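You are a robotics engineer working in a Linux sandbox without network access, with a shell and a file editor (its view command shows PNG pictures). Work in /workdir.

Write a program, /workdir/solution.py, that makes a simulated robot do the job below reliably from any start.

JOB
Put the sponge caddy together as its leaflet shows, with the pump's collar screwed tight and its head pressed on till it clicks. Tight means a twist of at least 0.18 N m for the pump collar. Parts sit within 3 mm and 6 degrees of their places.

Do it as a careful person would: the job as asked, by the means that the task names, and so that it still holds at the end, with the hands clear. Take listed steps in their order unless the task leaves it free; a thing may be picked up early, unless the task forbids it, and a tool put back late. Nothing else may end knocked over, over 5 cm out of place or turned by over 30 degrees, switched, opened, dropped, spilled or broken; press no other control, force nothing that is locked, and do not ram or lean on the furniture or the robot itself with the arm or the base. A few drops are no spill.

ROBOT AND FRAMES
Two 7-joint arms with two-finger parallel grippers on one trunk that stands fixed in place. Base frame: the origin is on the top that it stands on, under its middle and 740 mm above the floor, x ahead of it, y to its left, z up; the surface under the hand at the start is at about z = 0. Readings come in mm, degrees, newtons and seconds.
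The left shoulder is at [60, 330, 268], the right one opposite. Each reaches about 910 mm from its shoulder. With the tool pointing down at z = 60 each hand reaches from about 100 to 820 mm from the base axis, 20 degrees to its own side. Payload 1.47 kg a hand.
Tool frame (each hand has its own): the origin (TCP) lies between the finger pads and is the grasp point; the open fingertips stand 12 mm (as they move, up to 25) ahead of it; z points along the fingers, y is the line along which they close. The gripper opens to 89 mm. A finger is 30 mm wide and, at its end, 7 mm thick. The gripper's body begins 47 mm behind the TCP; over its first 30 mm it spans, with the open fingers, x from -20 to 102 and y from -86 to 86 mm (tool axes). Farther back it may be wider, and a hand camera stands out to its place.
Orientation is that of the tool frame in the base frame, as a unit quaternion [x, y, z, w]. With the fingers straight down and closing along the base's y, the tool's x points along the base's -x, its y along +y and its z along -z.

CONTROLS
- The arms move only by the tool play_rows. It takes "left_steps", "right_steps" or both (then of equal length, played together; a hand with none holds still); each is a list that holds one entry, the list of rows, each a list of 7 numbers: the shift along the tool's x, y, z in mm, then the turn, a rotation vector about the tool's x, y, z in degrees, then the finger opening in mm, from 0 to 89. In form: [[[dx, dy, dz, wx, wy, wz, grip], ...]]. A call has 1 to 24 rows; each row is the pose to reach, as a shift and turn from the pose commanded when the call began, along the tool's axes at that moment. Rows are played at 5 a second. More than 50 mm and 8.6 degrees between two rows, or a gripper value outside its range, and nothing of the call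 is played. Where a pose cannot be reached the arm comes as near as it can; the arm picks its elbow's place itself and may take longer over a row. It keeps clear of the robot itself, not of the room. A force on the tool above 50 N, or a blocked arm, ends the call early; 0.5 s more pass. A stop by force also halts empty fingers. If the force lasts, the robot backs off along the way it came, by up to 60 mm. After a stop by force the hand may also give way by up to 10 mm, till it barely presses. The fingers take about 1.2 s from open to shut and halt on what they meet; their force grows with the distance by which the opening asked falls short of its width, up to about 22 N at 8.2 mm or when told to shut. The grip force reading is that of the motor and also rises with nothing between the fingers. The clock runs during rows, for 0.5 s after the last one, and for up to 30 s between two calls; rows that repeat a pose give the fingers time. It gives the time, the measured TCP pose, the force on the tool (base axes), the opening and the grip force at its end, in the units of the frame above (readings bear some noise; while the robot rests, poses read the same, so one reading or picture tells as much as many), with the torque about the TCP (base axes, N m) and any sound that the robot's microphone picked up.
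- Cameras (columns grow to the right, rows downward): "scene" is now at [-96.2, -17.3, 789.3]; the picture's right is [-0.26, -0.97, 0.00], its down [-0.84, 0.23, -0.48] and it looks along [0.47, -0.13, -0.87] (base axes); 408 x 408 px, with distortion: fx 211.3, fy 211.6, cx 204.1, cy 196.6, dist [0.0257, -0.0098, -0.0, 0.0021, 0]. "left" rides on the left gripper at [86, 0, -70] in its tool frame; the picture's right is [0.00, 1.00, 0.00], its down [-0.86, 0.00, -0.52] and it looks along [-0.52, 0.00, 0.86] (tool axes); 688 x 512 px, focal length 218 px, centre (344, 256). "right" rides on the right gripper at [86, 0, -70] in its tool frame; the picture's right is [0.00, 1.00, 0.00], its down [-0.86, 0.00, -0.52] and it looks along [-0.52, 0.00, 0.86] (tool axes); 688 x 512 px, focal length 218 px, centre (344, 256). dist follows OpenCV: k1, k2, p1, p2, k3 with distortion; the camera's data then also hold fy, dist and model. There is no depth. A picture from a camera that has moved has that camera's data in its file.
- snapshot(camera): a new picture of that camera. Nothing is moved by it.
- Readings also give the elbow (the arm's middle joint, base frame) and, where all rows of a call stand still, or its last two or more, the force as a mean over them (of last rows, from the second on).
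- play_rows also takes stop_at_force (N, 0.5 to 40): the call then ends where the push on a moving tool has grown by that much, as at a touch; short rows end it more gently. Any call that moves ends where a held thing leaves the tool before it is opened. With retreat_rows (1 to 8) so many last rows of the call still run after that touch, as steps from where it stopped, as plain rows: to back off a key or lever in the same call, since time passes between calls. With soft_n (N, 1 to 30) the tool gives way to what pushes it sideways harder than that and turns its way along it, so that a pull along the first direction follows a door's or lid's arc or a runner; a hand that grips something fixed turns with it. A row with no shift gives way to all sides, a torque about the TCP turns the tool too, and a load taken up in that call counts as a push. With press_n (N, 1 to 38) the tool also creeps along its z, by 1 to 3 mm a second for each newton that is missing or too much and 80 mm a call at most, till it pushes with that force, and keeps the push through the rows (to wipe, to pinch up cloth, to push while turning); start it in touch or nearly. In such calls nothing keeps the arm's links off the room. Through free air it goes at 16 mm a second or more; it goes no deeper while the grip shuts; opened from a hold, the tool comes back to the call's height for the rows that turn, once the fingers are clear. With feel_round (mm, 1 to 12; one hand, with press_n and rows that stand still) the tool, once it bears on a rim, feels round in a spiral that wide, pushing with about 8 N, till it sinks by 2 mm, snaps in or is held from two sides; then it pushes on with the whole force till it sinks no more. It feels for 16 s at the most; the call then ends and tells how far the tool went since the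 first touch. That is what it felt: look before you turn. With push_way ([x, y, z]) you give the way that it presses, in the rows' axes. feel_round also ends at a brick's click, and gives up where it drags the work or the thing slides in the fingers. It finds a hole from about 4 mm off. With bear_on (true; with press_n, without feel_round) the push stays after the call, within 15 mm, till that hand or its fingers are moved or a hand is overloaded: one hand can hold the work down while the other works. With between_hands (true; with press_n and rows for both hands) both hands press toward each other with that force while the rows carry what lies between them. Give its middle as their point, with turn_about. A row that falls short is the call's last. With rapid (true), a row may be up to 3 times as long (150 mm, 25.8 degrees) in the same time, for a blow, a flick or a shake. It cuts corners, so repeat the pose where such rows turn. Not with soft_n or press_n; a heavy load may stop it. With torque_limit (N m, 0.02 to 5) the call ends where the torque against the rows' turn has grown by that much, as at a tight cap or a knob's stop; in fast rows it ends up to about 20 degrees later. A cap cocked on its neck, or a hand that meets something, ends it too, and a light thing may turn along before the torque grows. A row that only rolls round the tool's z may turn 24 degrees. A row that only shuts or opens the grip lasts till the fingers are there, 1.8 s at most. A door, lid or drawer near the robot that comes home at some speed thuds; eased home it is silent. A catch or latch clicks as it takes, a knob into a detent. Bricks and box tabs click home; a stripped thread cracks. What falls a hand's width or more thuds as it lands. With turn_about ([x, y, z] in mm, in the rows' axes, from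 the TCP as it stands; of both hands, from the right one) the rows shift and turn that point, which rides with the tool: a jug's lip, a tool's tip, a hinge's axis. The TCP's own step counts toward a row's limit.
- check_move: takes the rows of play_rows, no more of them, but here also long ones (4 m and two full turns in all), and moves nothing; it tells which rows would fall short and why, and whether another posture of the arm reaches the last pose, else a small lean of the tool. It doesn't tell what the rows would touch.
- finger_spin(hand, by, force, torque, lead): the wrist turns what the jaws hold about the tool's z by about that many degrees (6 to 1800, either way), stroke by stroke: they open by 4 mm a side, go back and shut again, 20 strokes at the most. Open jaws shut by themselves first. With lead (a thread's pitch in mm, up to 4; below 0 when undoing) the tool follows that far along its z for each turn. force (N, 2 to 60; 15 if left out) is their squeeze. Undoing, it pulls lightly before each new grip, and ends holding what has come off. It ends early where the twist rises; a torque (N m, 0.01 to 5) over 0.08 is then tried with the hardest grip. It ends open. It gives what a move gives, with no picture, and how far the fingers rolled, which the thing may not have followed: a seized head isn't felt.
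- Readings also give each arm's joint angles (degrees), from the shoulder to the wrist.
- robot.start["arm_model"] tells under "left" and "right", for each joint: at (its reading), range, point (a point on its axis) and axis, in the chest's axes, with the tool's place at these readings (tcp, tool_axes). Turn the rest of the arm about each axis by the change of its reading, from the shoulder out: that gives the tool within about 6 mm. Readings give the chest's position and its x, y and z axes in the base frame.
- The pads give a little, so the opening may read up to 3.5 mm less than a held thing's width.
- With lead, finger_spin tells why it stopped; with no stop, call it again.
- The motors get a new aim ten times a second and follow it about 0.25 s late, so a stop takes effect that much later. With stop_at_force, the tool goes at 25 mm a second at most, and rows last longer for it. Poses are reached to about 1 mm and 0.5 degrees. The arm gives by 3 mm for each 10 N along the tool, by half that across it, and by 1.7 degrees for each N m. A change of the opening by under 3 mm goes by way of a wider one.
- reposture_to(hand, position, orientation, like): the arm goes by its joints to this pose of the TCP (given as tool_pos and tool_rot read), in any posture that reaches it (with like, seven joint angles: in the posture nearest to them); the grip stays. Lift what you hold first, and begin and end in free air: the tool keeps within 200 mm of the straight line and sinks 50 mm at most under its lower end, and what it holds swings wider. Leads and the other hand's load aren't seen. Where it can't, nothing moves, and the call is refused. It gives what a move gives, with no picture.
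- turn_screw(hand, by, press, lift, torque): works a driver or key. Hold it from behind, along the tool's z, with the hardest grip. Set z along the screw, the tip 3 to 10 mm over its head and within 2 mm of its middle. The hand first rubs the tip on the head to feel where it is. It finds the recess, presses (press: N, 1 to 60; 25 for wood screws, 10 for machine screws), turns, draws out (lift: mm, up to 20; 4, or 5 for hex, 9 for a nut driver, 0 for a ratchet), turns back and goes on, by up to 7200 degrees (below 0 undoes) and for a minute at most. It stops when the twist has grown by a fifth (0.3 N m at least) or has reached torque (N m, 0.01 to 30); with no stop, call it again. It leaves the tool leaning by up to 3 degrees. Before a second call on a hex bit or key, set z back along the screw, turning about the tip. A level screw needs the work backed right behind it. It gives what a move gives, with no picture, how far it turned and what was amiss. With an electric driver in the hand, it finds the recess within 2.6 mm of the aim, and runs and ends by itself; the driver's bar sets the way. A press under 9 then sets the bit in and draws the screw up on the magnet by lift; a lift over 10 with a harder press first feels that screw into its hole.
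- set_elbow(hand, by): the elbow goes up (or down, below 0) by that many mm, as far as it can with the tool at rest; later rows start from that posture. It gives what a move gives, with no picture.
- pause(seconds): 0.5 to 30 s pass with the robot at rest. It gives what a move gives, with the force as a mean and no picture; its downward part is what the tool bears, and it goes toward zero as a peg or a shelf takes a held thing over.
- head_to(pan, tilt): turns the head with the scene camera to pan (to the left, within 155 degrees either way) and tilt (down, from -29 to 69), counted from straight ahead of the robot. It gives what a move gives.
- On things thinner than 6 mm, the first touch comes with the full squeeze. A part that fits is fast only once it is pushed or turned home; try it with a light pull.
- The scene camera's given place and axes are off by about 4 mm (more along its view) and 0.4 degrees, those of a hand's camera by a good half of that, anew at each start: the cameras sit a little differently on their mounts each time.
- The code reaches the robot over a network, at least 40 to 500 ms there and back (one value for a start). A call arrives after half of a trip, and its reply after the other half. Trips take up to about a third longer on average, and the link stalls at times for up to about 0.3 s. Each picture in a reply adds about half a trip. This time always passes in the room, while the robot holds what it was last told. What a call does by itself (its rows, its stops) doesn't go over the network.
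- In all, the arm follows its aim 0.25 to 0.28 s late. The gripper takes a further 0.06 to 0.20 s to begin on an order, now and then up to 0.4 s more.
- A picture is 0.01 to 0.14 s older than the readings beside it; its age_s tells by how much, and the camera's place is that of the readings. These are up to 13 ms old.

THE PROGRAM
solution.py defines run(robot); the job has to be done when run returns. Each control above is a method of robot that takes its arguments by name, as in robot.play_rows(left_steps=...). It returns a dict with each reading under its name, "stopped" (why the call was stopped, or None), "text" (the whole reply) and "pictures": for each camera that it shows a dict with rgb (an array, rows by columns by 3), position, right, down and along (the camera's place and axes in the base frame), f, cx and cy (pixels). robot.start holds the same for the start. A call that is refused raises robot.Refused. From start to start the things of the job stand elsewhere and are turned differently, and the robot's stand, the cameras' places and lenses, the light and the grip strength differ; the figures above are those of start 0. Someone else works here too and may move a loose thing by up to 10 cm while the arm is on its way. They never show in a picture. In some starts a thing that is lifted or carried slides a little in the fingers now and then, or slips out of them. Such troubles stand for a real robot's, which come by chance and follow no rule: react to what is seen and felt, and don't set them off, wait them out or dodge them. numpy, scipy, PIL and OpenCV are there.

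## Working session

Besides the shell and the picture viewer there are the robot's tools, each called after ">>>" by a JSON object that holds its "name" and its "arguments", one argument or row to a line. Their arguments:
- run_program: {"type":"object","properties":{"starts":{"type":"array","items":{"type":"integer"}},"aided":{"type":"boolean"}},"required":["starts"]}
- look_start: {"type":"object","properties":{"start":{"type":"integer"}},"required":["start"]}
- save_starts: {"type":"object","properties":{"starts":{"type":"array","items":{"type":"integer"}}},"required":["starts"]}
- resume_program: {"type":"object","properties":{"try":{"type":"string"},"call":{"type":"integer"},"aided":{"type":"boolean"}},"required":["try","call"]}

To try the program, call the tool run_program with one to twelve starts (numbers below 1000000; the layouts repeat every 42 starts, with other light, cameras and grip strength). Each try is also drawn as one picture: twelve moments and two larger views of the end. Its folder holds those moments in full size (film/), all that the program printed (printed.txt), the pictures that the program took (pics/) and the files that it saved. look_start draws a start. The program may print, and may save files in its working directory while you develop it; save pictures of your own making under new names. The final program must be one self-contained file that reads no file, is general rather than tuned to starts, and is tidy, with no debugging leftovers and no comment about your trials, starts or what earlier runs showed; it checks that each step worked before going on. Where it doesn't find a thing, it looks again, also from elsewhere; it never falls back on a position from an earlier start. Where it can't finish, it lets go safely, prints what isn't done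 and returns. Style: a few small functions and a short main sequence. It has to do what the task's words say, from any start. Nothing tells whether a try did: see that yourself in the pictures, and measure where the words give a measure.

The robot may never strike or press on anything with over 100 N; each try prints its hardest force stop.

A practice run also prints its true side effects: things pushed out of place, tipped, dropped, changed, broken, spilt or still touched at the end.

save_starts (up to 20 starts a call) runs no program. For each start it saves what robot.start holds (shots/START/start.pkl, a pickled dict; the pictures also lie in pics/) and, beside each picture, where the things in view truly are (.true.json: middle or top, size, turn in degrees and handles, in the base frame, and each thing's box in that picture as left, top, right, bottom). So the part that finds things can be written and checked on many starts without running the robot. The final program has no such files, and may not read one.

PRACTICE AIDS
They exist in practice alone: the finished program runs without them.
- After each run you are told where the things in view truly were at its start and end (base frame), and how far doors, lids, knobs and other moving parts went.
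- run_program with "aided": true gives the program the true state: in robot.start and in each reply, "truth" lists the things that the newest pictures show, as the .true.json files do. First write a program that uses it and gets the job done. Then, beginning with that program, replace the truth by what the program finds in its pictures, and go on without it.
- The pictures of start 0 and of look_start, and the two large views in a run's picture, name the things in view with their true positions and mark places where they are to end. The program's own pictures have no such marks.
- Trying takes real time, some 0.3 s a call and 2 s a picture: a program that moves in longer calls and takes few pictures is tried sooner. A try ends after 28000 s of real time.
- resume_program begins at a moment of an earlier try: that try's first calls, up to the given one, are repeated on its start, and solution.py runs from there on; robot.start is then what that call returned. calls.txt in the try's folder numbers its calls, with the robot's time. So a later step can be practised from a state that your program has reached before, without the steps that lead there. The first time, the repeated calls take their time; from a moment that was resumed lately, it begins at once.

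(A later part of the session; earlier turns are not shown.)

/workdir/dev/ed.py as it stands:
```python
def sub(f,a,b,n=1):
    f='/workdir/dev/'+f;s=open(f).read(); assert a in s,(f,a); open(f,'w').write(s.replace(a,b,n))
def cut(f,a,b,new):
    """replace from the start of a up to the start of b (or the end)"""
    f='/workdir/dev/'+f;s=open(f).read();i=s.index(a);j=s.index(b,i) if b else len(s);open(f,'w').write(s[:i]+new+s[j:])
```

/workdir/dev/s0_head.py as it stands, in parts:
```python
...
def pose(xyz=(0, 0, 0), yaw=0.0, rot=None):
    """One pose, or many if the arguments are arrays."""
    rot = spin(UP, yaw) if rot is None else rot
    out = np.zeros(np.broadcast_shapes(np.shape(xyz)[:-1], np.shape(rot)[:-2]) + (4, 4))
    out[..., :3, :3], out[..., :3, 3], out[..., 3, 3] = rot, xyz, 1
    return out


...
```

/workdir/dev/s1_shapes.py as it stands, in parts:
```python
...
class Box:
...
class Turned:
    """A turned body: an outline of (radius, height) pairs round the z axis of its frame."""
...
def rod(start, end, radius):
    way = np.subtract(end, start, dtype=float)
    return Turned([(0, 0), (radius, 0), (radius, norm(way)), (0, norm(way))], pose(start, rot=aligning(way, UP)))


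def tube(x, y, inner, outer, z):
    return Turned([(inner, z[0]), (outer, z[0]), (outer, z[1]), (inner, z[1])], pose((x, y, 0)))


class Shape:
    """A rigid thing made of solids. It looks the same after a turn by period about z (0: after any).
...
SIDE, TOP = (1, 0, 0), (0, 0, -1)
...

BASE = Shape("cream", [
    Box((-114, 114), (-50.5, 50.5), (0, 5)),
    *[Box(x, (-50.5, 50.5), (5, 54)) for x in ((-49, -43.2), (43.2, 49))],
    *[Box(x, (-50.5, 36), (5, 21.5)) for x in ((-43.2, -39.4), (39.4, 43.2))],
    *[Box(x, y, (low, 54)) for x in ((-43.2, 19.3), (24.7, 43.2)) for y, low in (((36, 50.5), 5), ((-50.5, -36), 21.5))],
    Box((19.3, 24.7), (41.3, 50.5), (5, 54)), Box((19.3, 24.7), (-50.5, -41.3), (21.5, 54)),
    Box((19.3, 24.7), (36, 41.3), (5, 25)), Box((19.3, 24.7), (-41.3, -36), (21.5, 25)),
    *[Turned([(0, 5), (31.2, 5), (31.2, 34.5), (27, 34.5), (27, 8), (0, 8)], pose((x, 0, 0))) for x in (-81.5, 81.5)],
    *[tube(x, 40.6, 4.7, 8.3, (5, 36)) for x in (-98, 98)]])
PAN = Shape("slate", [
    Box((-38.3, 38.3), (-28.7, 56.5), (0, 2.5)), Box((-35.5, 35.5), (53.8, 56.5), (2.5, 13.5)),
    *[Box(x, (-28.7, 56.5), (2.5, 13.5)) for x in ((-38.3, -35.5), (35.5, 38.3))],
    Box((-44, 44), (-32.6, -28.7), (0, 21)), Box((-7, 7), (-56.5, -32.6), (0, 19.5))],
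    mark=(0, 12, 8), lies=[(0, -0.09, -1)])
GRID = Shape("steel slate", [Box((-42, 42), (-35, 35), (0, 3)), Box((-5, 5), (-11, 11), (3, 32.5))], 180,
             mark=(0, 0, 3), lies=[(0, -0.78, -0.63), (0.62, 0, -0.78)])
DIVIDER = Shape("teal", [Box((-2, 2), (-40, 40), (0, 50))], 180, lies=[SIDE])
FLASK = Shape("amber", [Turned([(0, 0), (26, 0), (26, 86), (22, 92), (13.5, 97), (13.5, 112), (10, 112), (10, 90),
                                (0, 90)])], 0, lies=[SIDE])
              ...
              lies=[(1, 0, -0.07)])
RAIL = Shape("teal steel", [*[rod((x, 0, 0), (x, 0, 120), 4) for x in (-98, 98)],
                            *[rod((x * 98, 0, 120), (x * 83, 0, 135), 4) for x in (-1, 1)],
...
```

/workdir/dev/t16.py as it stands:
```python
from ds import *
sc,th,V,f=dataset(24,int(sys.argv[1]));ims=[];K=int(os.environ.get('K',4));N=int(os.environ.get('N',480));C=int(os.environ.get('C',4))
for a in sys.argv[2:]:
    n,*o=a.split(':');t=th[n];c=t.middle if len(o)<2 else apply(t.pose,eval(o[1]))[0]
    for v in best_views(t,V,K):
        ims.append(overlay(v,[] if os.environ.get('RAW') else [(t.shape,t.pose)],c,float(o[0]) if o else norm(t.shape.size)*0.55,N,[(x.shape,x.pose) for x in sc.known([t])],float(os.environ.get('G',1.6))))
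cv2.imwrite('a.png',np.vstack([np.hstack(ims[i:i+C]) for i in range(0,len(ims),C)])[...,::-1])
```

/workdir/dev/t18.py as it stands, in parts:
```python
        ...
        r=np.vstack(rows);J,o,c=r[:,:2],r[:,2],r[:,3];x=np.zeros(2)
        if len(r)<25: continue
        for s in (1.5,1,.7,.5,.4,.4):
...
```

View /workdir/dev/a.png

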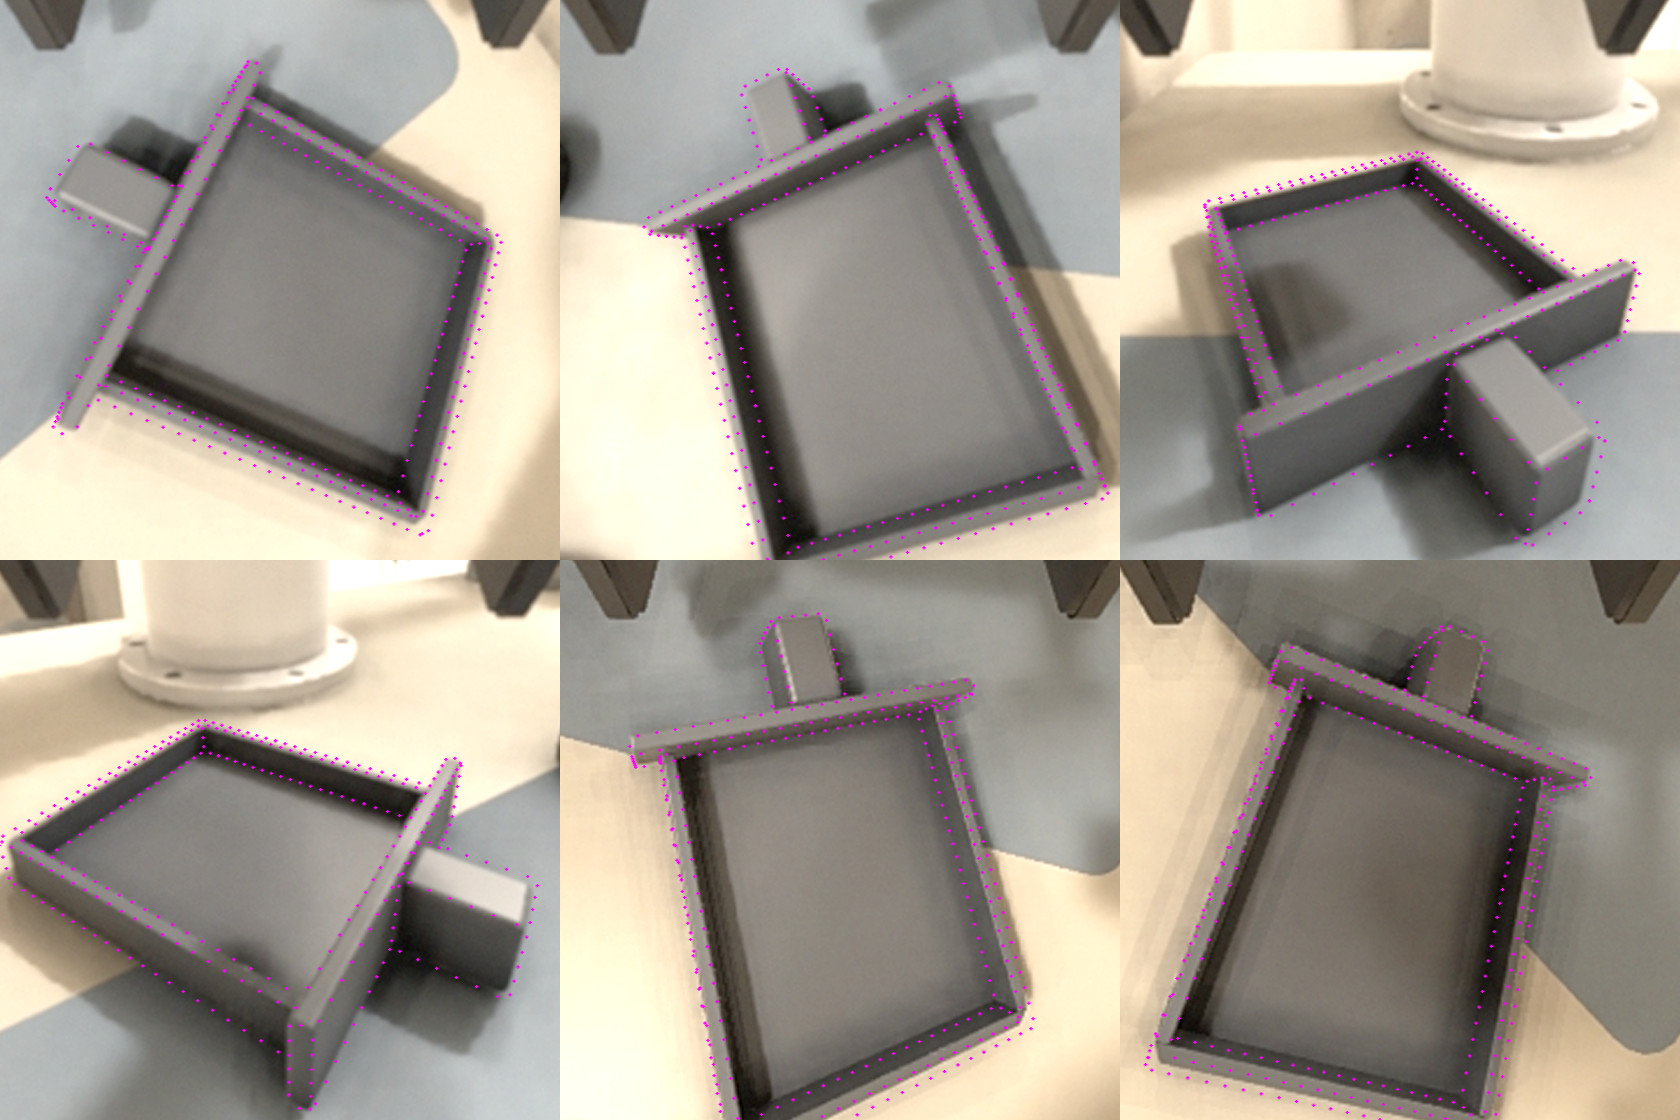

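```bash
cd /workdir/dev; sed -i 's/if len(r)<25: continue/if len(r)<int(os.environ.get("M",25)): continue/' t18.py; (M=250 python3 t18.py base > /tmp/a) ; python3 t18.py flask pot brush pump collar head rail > /tmp/b; cat /tmp/a /tmp/b | sed 's/concave/cc/; s/\.0\b//g; s/  */ /g' | paste - - | cut -c1-150
```

```text
== base	0 x y=-50.5 z=5 1632 [ 0.6 -0.9] q=0.42
0 x y=50.5 z=0 851 [1.1 2.6] q=0.67	0 x y=50.5 z=5 678 [1. 1.3] q=0.34
0 y x=-114 z=5 349 [-1.1 -0.2] q=0.32	0 y x=114 z=5 477 [0.3 0. ] q=0.31
1 y x=-49 z=54 1283 [ 0.1 -0.1] q=0.71	1 y x=-43.2 z=54 917 [0. 0.] q=0.55
1 z x=-49 y=50.5 315 [ 0.2 -0.5] q=0.49	2 y x=43.2 z=54 852 [-0. -0.1] q=0.64
2 y x=49 z=54 1189 [-0.2 0. ] q=0.47	2 z x=49 y=50.5 331 [-0. -0.4] q=0.38
3 y x=-43.2 z=21.5 cc 365 [-0.4 -0.3] q=0.42	3 y x=-39.4 z=5 cc 389 [ 0.1 -0.4] q=0.38
3 y x=-39.4 z=21.5 398 [-0.3 0.9] q=0.28	4 y x=39.4 z=5 cc 336 [ 0. -0.5] q=0.25
4 y x=39.4 z=21.5 315 [ 0.4 -0.3] q=0.33	4 y x=43.2 z=21.5 cc 316 [ 0.7 -1.1] q=0.42
5 x y=36 z=54 790 [-0.1 -0.3] q=0.65	5 x y=50.5 z=54 781 [-0.5 -0. ] q=0.81
6 x y=-50.5 z=54 762 [0.3 0. ] q=0.80	6 x y=-36 z=21.5 259 [-0.7 -0.9] q=0.26
6 x y=-36 z=54 777 [-0.1 -0. ] q=0.80	13 ring r=31.2 z=5 cc 401 [-0.8 -0.3] q=0.25
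13 ring r=31.2 z=34.5 1591 [-0.3 1.3] q=0.55	13 ring r=27 z=34.5 1431 [-0.3 -0.2] q=0.55
13 ring r=27 z=8 cc 542 [ 0.1 -0.1] q=0.39	13 cont [31.2, 5] [31.2, 34.5] 339 [-0.3 -0.3] q=0.49
14 ring r=31.2 z=5 cc 510 [-0.3 0.2] q=0.18	14 ring r=31.2 z=34.5 1814 [-0.2 1.2] q=0.49
14 ring r=27 z=34.5 1628 [-0.2 -0.1] q=0.48	14 ring r=27 z=8 cc 620 [ 0. -0.1] q=0.41
14 cont [31.2, 5] [31.2, 34.5] 430 [ 0. -0.2] q=0.35	15 ring r=8.3 z=36 560 [0.2 0.1] q=0.64
15 ring r=4.7 z=36 351 [ 0.2 -0. ] q=0.44	15 cont [8.3, 5] [8.3, 36] 441 [0.3 0. ] q=0.41
16 ring r=8.3 z=36 502 [0.1 0.1] q=0.64	16 ring r=4.7 z=36 307 [ 0.1 -0.4] q=0.39
16 cont [8.3, 5] [8.3, 36] 454 [0.1 0.1] q=0.45	2 y x=49 z=5 cc 312 [-0.7 -0.7] q=0.42
2 z x=49 y=-50.5 408 [-0.4 0.3] q=0.44	5 x y=36 z=5 cc 264 [ 1.4 -0.3] q=0.29
0 x y=-50.5 z=0 1299 [0.7 0.6] q=0.36	1 z x=-49 y=-50.5 398 [0.2 0.4] q=0.62
6 x y=-50.5 z=21.5 333 [-0.5 -0.1] q=0.25	0 y x=114 z=0 312 [-0.1 -0.2] q=0.45
== flask	0 ring r=26 z=0 977 [-0.3 1.1] q=0.55
0 ring r=13.5 z=97 cc 575 [ 0.2 -0.3] q=0.31	0 ring r=13.5 z=112 1084 [-0.2 -0.3] q=0.44
0 ring r=10 z=112 782 [0.3 0.3] q=0.51	0 cont [26, 0] [26, 86] 2517 [-0. -0.1] q=0.47
0 cont [26, 86] [22, 92] 184 [-0.4 0.1] q=0.38	0 cont [22, 92] [13.5, 97] 86 [-1.6 -0.6] q=0.14
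0 cont [13.5, 97] [13.5, 112] 412 [ 0.1 -0.1] q=0.45	0 ring r=10 z=90 cc 69 [-0.2 -0.1] q=0.26
== pot	0 ring r=26 z=0 1851 [-0.3 0.8] q=0.39
0 ring r=26 z=48 4505 [-0. -0.2] q=0.48	0 ring r=23 z=48 4016 [-0.3 -0.4] q=0.48
0 cont [26, 0] [26, 48] 2630 [-0.1 -0.1] q=0.49	0 ring r=23 z=3 cc 469 [-0.3 1.8] q=0.34
== brush	0 ring r=19.5 z=0 1119 [0. 0.4] q=0.41
0 ring r=20.5 z=25 1169 [-0.2 0.7] q=0.42	0 ring r=20.5 z=37 1845 [-0.2 -1. ] q=0.35
0 ring r=11 z=45 cc 678 [ 0.1 -0.2] q=0.17	0 ring r=13 z=77.5 1447 [ 0.5 -0.4] q=0.35
0 cont [19.5, 0] [19.5, 25] 725 [ 0.1 -0.6] q=0.61	0 cont [20.5, 25] [20.5, 37] 477 [-0.1 -0.1] q=0.61
0 cont [11, 45] [10, 50] 127 [0.1 0.7] q=0.48	0 cont [10, 50] [12, 56] 169 [0.6 0.7] q=0.49
0 cont [12, 56] [15.5, 61] 197 [1.1 0.8] q=0.56	0 cont [15.5, 61] [15.5, 73] 466 [0.3 0.3] q=0.53
0 cont [15.5, 73] [13, 77.5] 201 [0.6 0.5] q=0.55	0 cont [20.5, 37] [11, 45] 131 [-1. -1.] q=0.72
0 cont [13, 77.5] [7, 79.6] 53 [-0.1 0.2] q=0.54	== pump
0 ring r=13 z=90 449 [-0.4 -0.2] q=0.39	0 ring r=13 z=92 733 [0.1 0.4] q=0.64
0 ring r=8 z=92 cc 282 [-0.2 0.6] q=0.42	0 ring r=8 z=110 446 [-0.1 -0.8] q=0.32
0 ring r=3.5 z=110 cc 185 [ 0.2 -0.4] q=0.47	0 ring r=3.5 z=132 314 [-0. -0.2] q=0.47
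0 cont [13, 90] [13, 92] 47 [-0.1 -0.1] q=0.54	0 cont [8, 92] [8, 110] 413 [-0.2 0.1] q=0.53
0 cont [3.5, 110] [3.5, 132] 458 [0.5 0.3] q=0.50	== collar
0 ring r=14 z=0 323 [0.6 0.4] q=0.41	0 ring r=17 z=0 1248 [0.3 0.4] q=0.47
0 ring r=17 z=19 2971 [-0. 0.] q=0.41	0 ring r=8.5 z=19 1455 [-0. 0.1] q=0.57
0 ring r=8.5 z=16 723 [0.2 0.8] q=0.34	0 cont [17, 0] [17, 19] 1064 [-0. 0.3] q=0.33
== head	0 ring r=11 z=0 780 [0.5 0.4] q=0.64
0 ring r=13.2 z=14 926 [-0.1 -0.7] q=0.42	0 ring r=13.2 z=20.3 2278 [ 0.1 -0.6] q=0.39
0 cont [11, 0] [11, 14] 246 [0.5 0.4] q=0.47	0 cont [13.2, 14] [13.2, 20.3] 293 [-0.2 0.1] q=0.51
1 ring r=3.5 z=0 108 [ 0.5 -0.2] q=0.42	1 ring r=3.5 z=28.5 433 [-0.5 -0.2] q=0.21
1 cont [3.5, 0] [3.5, 28.5] 1476 [-0.1 -0. ] q=0.30	== rail
0 ring r=4 z=120 99 [-0.2 -0.2] q=0.33	0 cont [4, 0] [4, 120] 1998 [-0. -0.] q=0.64
1 ring r=4 z=120 79 [-0.2 0.1] q=0.17	1 cont [4, 0] [4, 120] 1980 [-0.1 -0. ] q=0.57
2 ring r=4 z=0 97 [-0.2 -0.2] q=0.26	2 ring r=4 z=21.2 157 [ 0. -0.3] q=0.25
2 cont [4, 0] [4, 21.213203435596427] 412 [0.1 0.1] q=0.29	3 ring r=4 z=0 80 [-0.2 -0.2] q=0.31
3 ring r=4 z=21.2 122 [ 0.1 -0.3] q=0.24	3 cont [4, 0] [4, 21.213203435596427] 344 [-0. 0.1] q=0.21
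4 ring r=4 z=0 137 [ 0. -0.] q=0.19	4 ring r=4 z=166 127 [-0.4 0.2] q=0.21
4 cont [4, 0] [4, 166] 2002 [ 0. -0.1] q=0.59	5 ring r=7 z=0 302 [-0.3 0.1] q=0.60
5 ring r=7 z=60 230 [-0.2 0. ] q=0.66	5 cont [7, 0] [7, 60] 1193 [-0.2 -0.2] q=0.75
```

```bash
cd /workdir/dev; python3 - <<'E'
from ed import *
cut('s1_shapes.py','PAN = Shape','DIVIDER = Shape','''PAN = Shape("slate", [
    Box((-38.1, 38.1), (-28.7, 56.2), (0.7, 3.2)), Box((-35.1, 35.1), (53.1, 56.2), (3.2, 12.7)),
    *[Box(x, (-28.7, 56.2), (3.2, 12.7)) for x in ((-38.1, -35.1), (35.1, 38.1))],
    Box((-43.8, 43.8), (-32.6, -28.7), (0.7, 20.8)), Box((-6.7, 6.7), (-56, -32.6), (1.2, 18.8))],
    mark=(0, 12, 8), lies=[(0, -0.09, -1)])
GRID = Shape("steel slate", [Box((-42, 42), (-35, 35), (0, 3.7)), Box((-5.2, 5.2), (-11, 11), (3.7, 31.9))], 180,
             mark=(0, 0, 3), lies=[(0, -0.78, -0.63), (0.62, 0, -0.78)])
''')
cut('s1_shapes.py','FLASK = Shape','RAIL = Shape','''FLASK = Shape("amber", [Turned([(0, 0), (24.5, 0), (26, 1.5), (26, 86), (21.5, 91.5), (13.5, 96.7), (13.5, 111.8),
                                (10.2, 111.8), (10.2, 90), (0, 90)])], 0, lies=[SIDE])
PUMP = Shape("white", [Turned([(0, 0), (2.5, 0), (2.5, 59), (4, 59), (7.9, 63), (7.9, 90), (13, 90), (13, 92.4), (7.9, 92.4),
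                               (7.9, 109.4), (3.9, 109.4), (3.9, 131.7), (0, 131.7)])], 0,
             mark=(0, 0, 90), lies=[(1, 0, 0.11)])
COLLAR = Shape("black", [Turned([(14.4, 0), (17.1, 0), (17.1, 19), (8.5, 19), (8.5, 16.5), (14.4, 16.5)])], 0,
               lies=[SIDE, TOP])
HEAD = Shape("black", [Turned([(3.9, 0), (11.4, 0), (11.4, 13.5), (13.2, 13.5), (13.2, 19.8), (0, 21), (0, 12), (3.9, 12)]),
                       rod((12, 0, 17), (40, 0, 17), 3.4)], mark=(0, 0, 12),
             lies=[(-0.25, 0.96, 0.16), (-0.25, -0.96, 0.16), TOP])
POT = Shape("teal", [Turned([(0, 0), (25.9, 0), (25.9, 47.8), (22.8, 47.8), (22.8, 4), (0, 4)])], 0, lies=[SIDE, TOP])
BRUSH = Shape("wood bristle", [Turned([(0, 0), (19.6, 0), (19, 25.5), (20.4, 25.5), (20.4, 36), (11, 44), (10.6, 50),
                                       (12.8, 56), (15.9, 61), (15.9, 73), (14.6, 76), (12, 78.2), (7, 79.6), (0, 80)])],
              0, lies=[(1, 0, -0.07)])
''')
sub('s1_shapes.py','(31.2, 5), (31.2, 34.5), (27, 34.5), (27, 8)','(31, 5), (31, 35.8), (28.5, 35.8), (26.9, 34.3), (26.9, 8)')
E
K=6 N=640 C=3 G=1.0 python3 t16.py 9 base:125
```

```text
(no output)
```

View /workdir/dev/a.png

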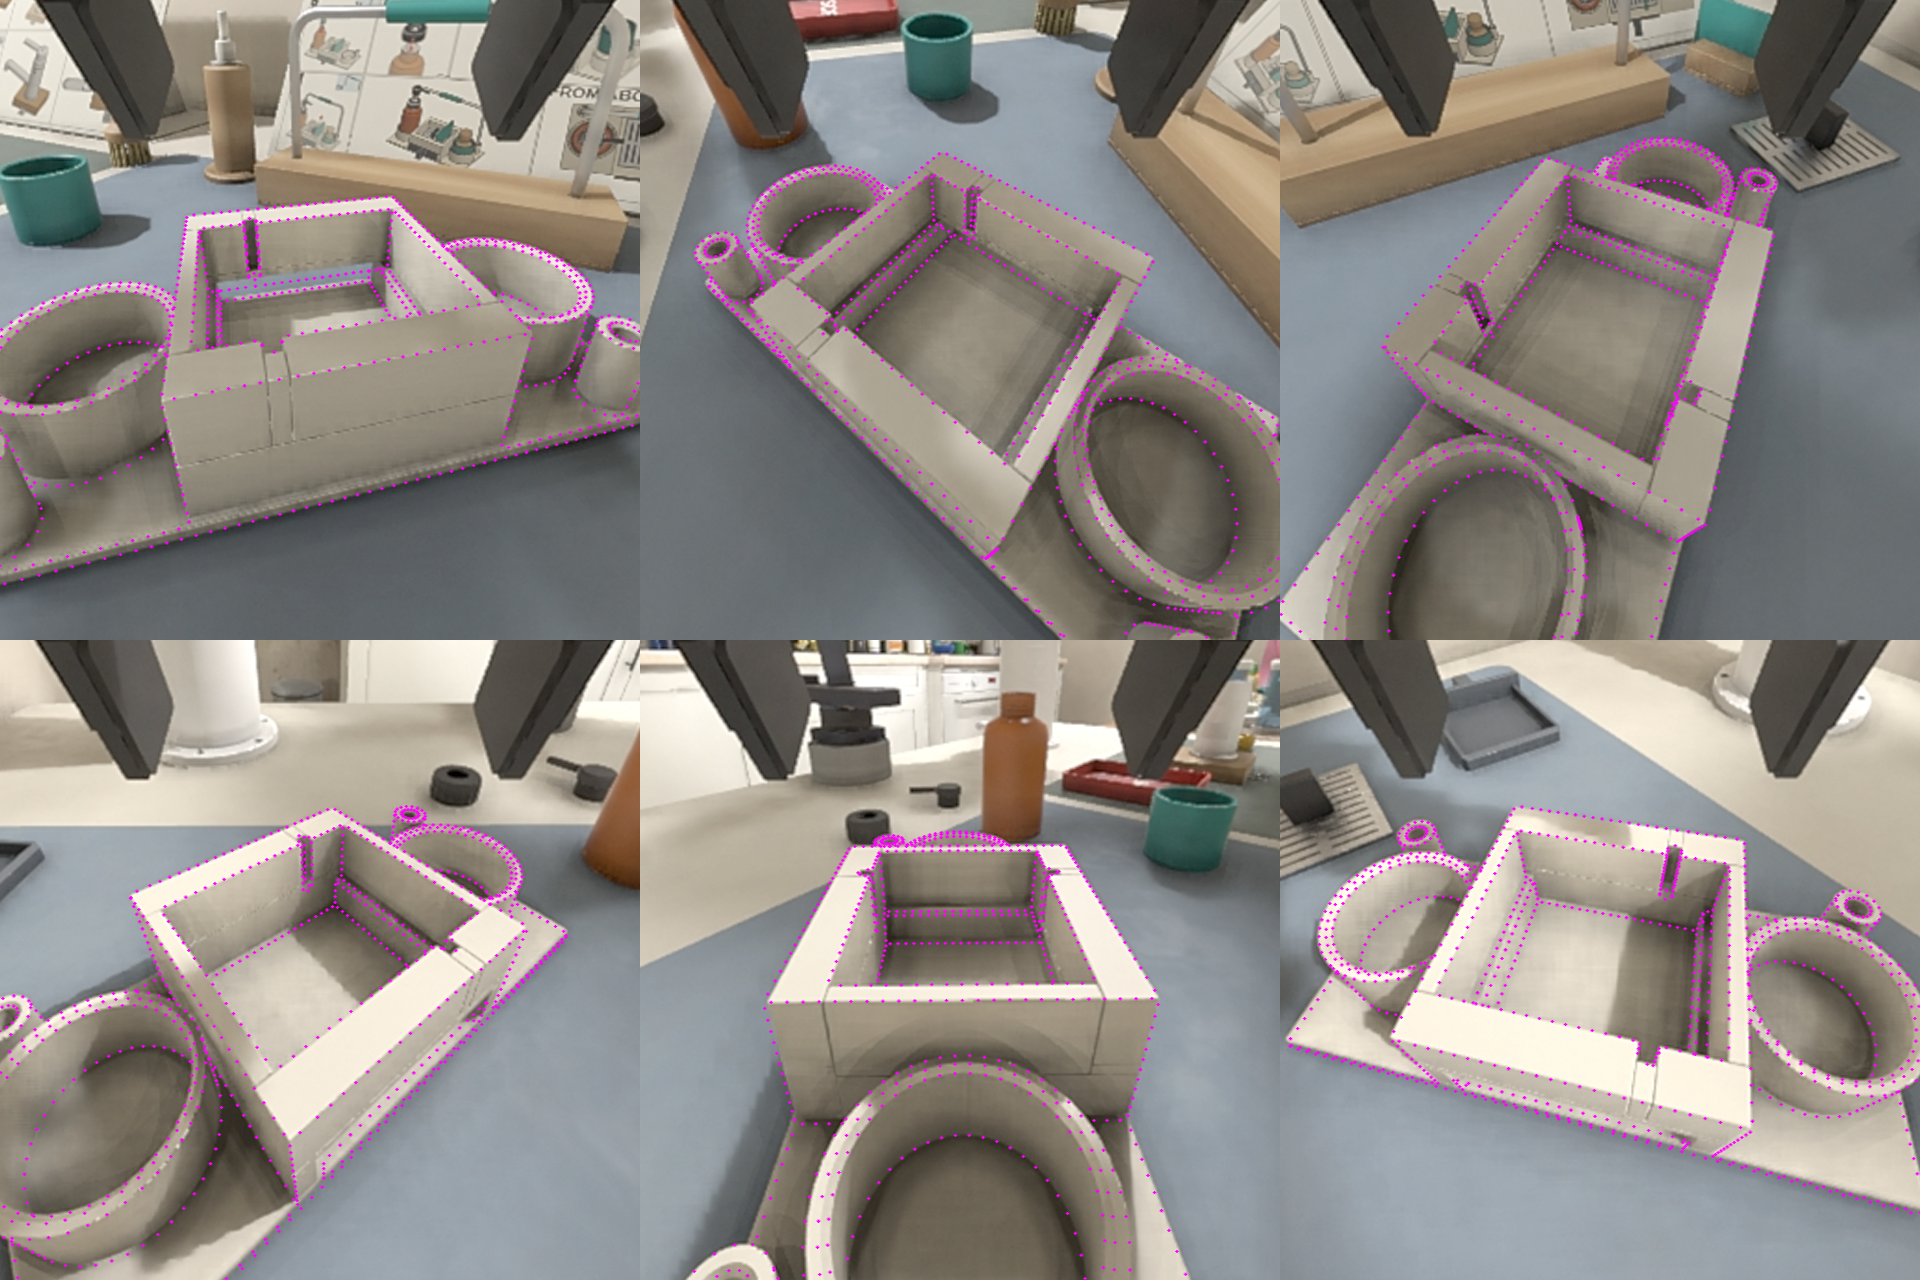

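```bash
cd /workdir/dev; python3 - <<'E'
from ed import *
cut('s1_shapes.py','BASE = Shape','PAN = Shape','''BASE = Shape("cream", [
    Box((-114, 114), (-50.1, 51.7), (0.7, 5)),
    *[Box(x, (-50.1, 50.1), (5, 54)) for x in ((-48.9, -43.2), (43.2, 48.9))],
    *[Box(x, (-50.1, 36), (5, 21.5)) for x in ((-43.2, -39.5), (39.5, 43.2))],
    *[Box(x, y, (low, 54)) for x in ((-43.2, 19.3), (24.7, 43.2)) for y, low in (((36, 50.1), 5), ((-50.1, -36), 21.5))],
    Box((19.3, 24.7), (41.3, 50.1), (5, 54)), Box((19.3, 24.7), (-50.1, -41.3), (21.5, 54)),
    Box((19.3, 24.7), (36, 41.3), (5, 25)), Box((19.3, 24.7), (-41.3, -36), (21.5, 25)),
    *[Turned([(0, 5), (31, 5), (31, 35.8), (28.5, 35.8), (26.9, 34.3), (26.9, 8), (0, 8)], pose((x, 0, 0)))
      for x in (-81.5, 81.5)],
    *[tube(x, 40.6, 4.8, 8.5, (5, 36)) for x in (-98, 98)]])
''')
E
M=200 python3 t18.py base pan > /tmp/a;  cat /tmp/a | sed 's/concave/cc/; s/\.0\b//g; s/  */ /g' | paste - - | cut -c1-150; K=3 N=420 C=4 G=2 python3 t16.py 21 collar head 'pump:40:(0,0,105)' 'flask:40:(0,0,95)'
```

```text
== base	0 x y=-50.1 z=5 1545 [ 0.4 -0.7] q=0.42
0 x y=51.7 z=0.7 846 [-0.1 1.8] q=0.63	0 x y=51.7 z=5 1080 [0.3 1.3] q=0.41
0 y x=-114 z=5 353 [-1. -0.4] q=0.35	0 y x=114 z=5 483 [ 0.2 -0.1] q=0.34
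1 y x=-48.9 z=54 1283 [ 0. -0.1] q=0.69	1 y x=-43.2 z=54 917 [ 0. -0.] q=0.56
1 z x=-48.9 y=50.1 342 [ 0.2 -0.1] q=0.52	2 y x=43.2 z=54 868 [-0. -0.1] q=0.60
2 y x=48.9 z=54 1213 [-0.1 0.1] q=0.48	2 z x=48.9 y=50.1 329 [-0. -0.2] q=0.44
3 y x=-43.2 z=21.5 cc 351 [-0.4 -0.3] q=0.40	3 y x=-39.5 z=5 cc 382 [ 0.1 -0.4] q=0.38
3 y x=-39.5 z=21.5 384 [-0.2 1.1] q=0.29	4 y x=39.5 z=5 cc 337 [-0.1 0.6] q=0.22
4 y x=39.5 z=21.5 313 [ 0.3 -0.2] q=0.31	4 y x=43.2 z=21.5 cc 314 [ 0.7 -1. ] q=0.46
5 x y=36 z=54 786 [-0.1 -0.3] q=0.62	5 x y=50.1 z=5 cc 248 [-0.4 -0.3] q=0.34
5 x y=50.1 z=54 787 [-0.1 -0.1] q=0.82	5 z x=19.3 y=36 204 [-0.2 0. ] q=0.68
6 x y=-50.1 z=54 731 [-0. 0.1] q=0.79	6 x y=-36 z=21.5 259 [-0.8 -0.9] q=0.25
6 x y=-36 z=54 777 [-0.1 -0.1] q=0.80	7 x y=36 z=54 216 [ 0.1 -0.3] q=0.73
7 x y=50.1 z=54 220 [-0.2 -0.1] q=0.78	8 x y=-50.1 z=54 214 [0. 0.] q=0.73
8 x y=-36 z=54 219 [-0.1 -0. ] q=0.83	13 ring r=31 z=5 cc 407 [-0.7 -0.3] q=0.27
13 ring r=31 z=35.8 1675 [-0. 0.1] q=0.64	13 ring r=28.5 z=35.8 1579 [-0.3 0.6] q=0.29
13 ring r=26.9 z=34.3 1348 [-0.2 0.1] q=0.56	13 ring r=26.9 z=8 cc 538 [ 0.2 -0.1] q=0.43
13 cont [31, 5] [31, 35.8] 375 [-0.2 -0.1] q=0.48	14 ring r=31 z=5 cc 478 [-0.2 0.4] q=0.18
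14 ring r=31 z=35.8 1772 [0. 0.1] q=0.56	14 ring r=28.5 z=35.8 1676 [-0.2 0.6] q=0.30
14 ring r=26.9 z=34.3 1439 [-0.2 0.1] q=0.51	14 ring r=26.9 z=8 cc 605 [ 0.1 -0. ] q=0.40
14 cont [31, 5] [31, 35.8] 418 [ 0.1 -0. ] q=0.35	15 ring r=8.5 z=36 580 [-0. 0.2] q=0.63
15 ring r=4.8 z=36 351 [0.2 0. ] q=0.42	15 cont [8.5, 5] [8.5, 36] 448 [ 0.1 -0.1] q=0.40
16 ring r=8.5 z=36 522 [-0. 0.1] q=0.62	16 ring r=4.8 z=36 308 [ 0.1 -0.3] q=0.38
16 cont [8.5, 5] [8.5, 36] 438 [-0.1 -0. ] q=0.45	2 y x=48.9 z=5 cc 280 [-0.6 -0.8] q=0.37
2 z x=48.9 y=-50.1 383 [-0.4 0.1] q=0.53	5 x y=36 z=5 cc 234 [1.2 0.2] q=0.24
1 z x=-48.9 y=-50.1 396 [0. 0.] q=0.67	0 x y=-50.1 z=0.7 1189 [ 1. -0.3] q=0.43
6 x y=-50.1 z=21.5 303 [ 0.6 -1.2] q=0.21	0 y x=114 z=0.7 319 [-0.1 -0.8] q=0.43
== pan	0 x y=-28.7 z=3.2 cc 444 [ 0.2 -0.7] q=0.42
1 x y=53.1 z=3.2 cc 748 [-0.5 0.1] q=0.52	1 x y=53.1 z=12.7 1010 [-0.4 0.1] q=0.73
1 x y=56.2 z=12.7 1002 [ 0.6 -1.9] q=0.59	2 y x=-38.1 z=12.7 1108 [-0.1 -0.5] q=0.51
2 y x=-35.1 z=3.2 cc 814 [0.1 0.1] q=0.73	2 y x=-35.1 z=12.7 1055 [0. 0.3] q=0.75
3 y x=35.1 z=3.2 cc 390 [0. 0.2] q=0.46	3 y x=35.1 z=12.7 1080 [-0. 0.1] q=0.48
3 y x=38.1 z=12.7 1142 [-0. -0.] q=0.64	4 x y=-32.6 z=20.8 1129 [0. 0.] q=0.52
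4 x y=-28.7 z=20.8 1130 [ 0.1 -0.2] q=0.49	4 z x=43.8 y=-28.7 214 [-0.1 -0.1] q=0.58
5 y x=-6.7 z=18.8 311 [ 0.2 -0.2] q=0.61	5 y x=6.7 z=18.8 305 [ 0.1 -0.2] q=0.47
4 x y=-32.6 z=0.7 339 [-0.3 0.5] q=0.67	4 z x=43.8 y=-32.6 202 [-0.6 0.1] q=0.60
0 y x=38.1 z=0.7 718 [ 0.1 -0.1] q=0.77	0 y x=-38.1 z=0.7 251 [-0.2 0.1] q=0.55
0 x y=56.2 z=0.7 205 [0.3 1.7] q=0.83	
```

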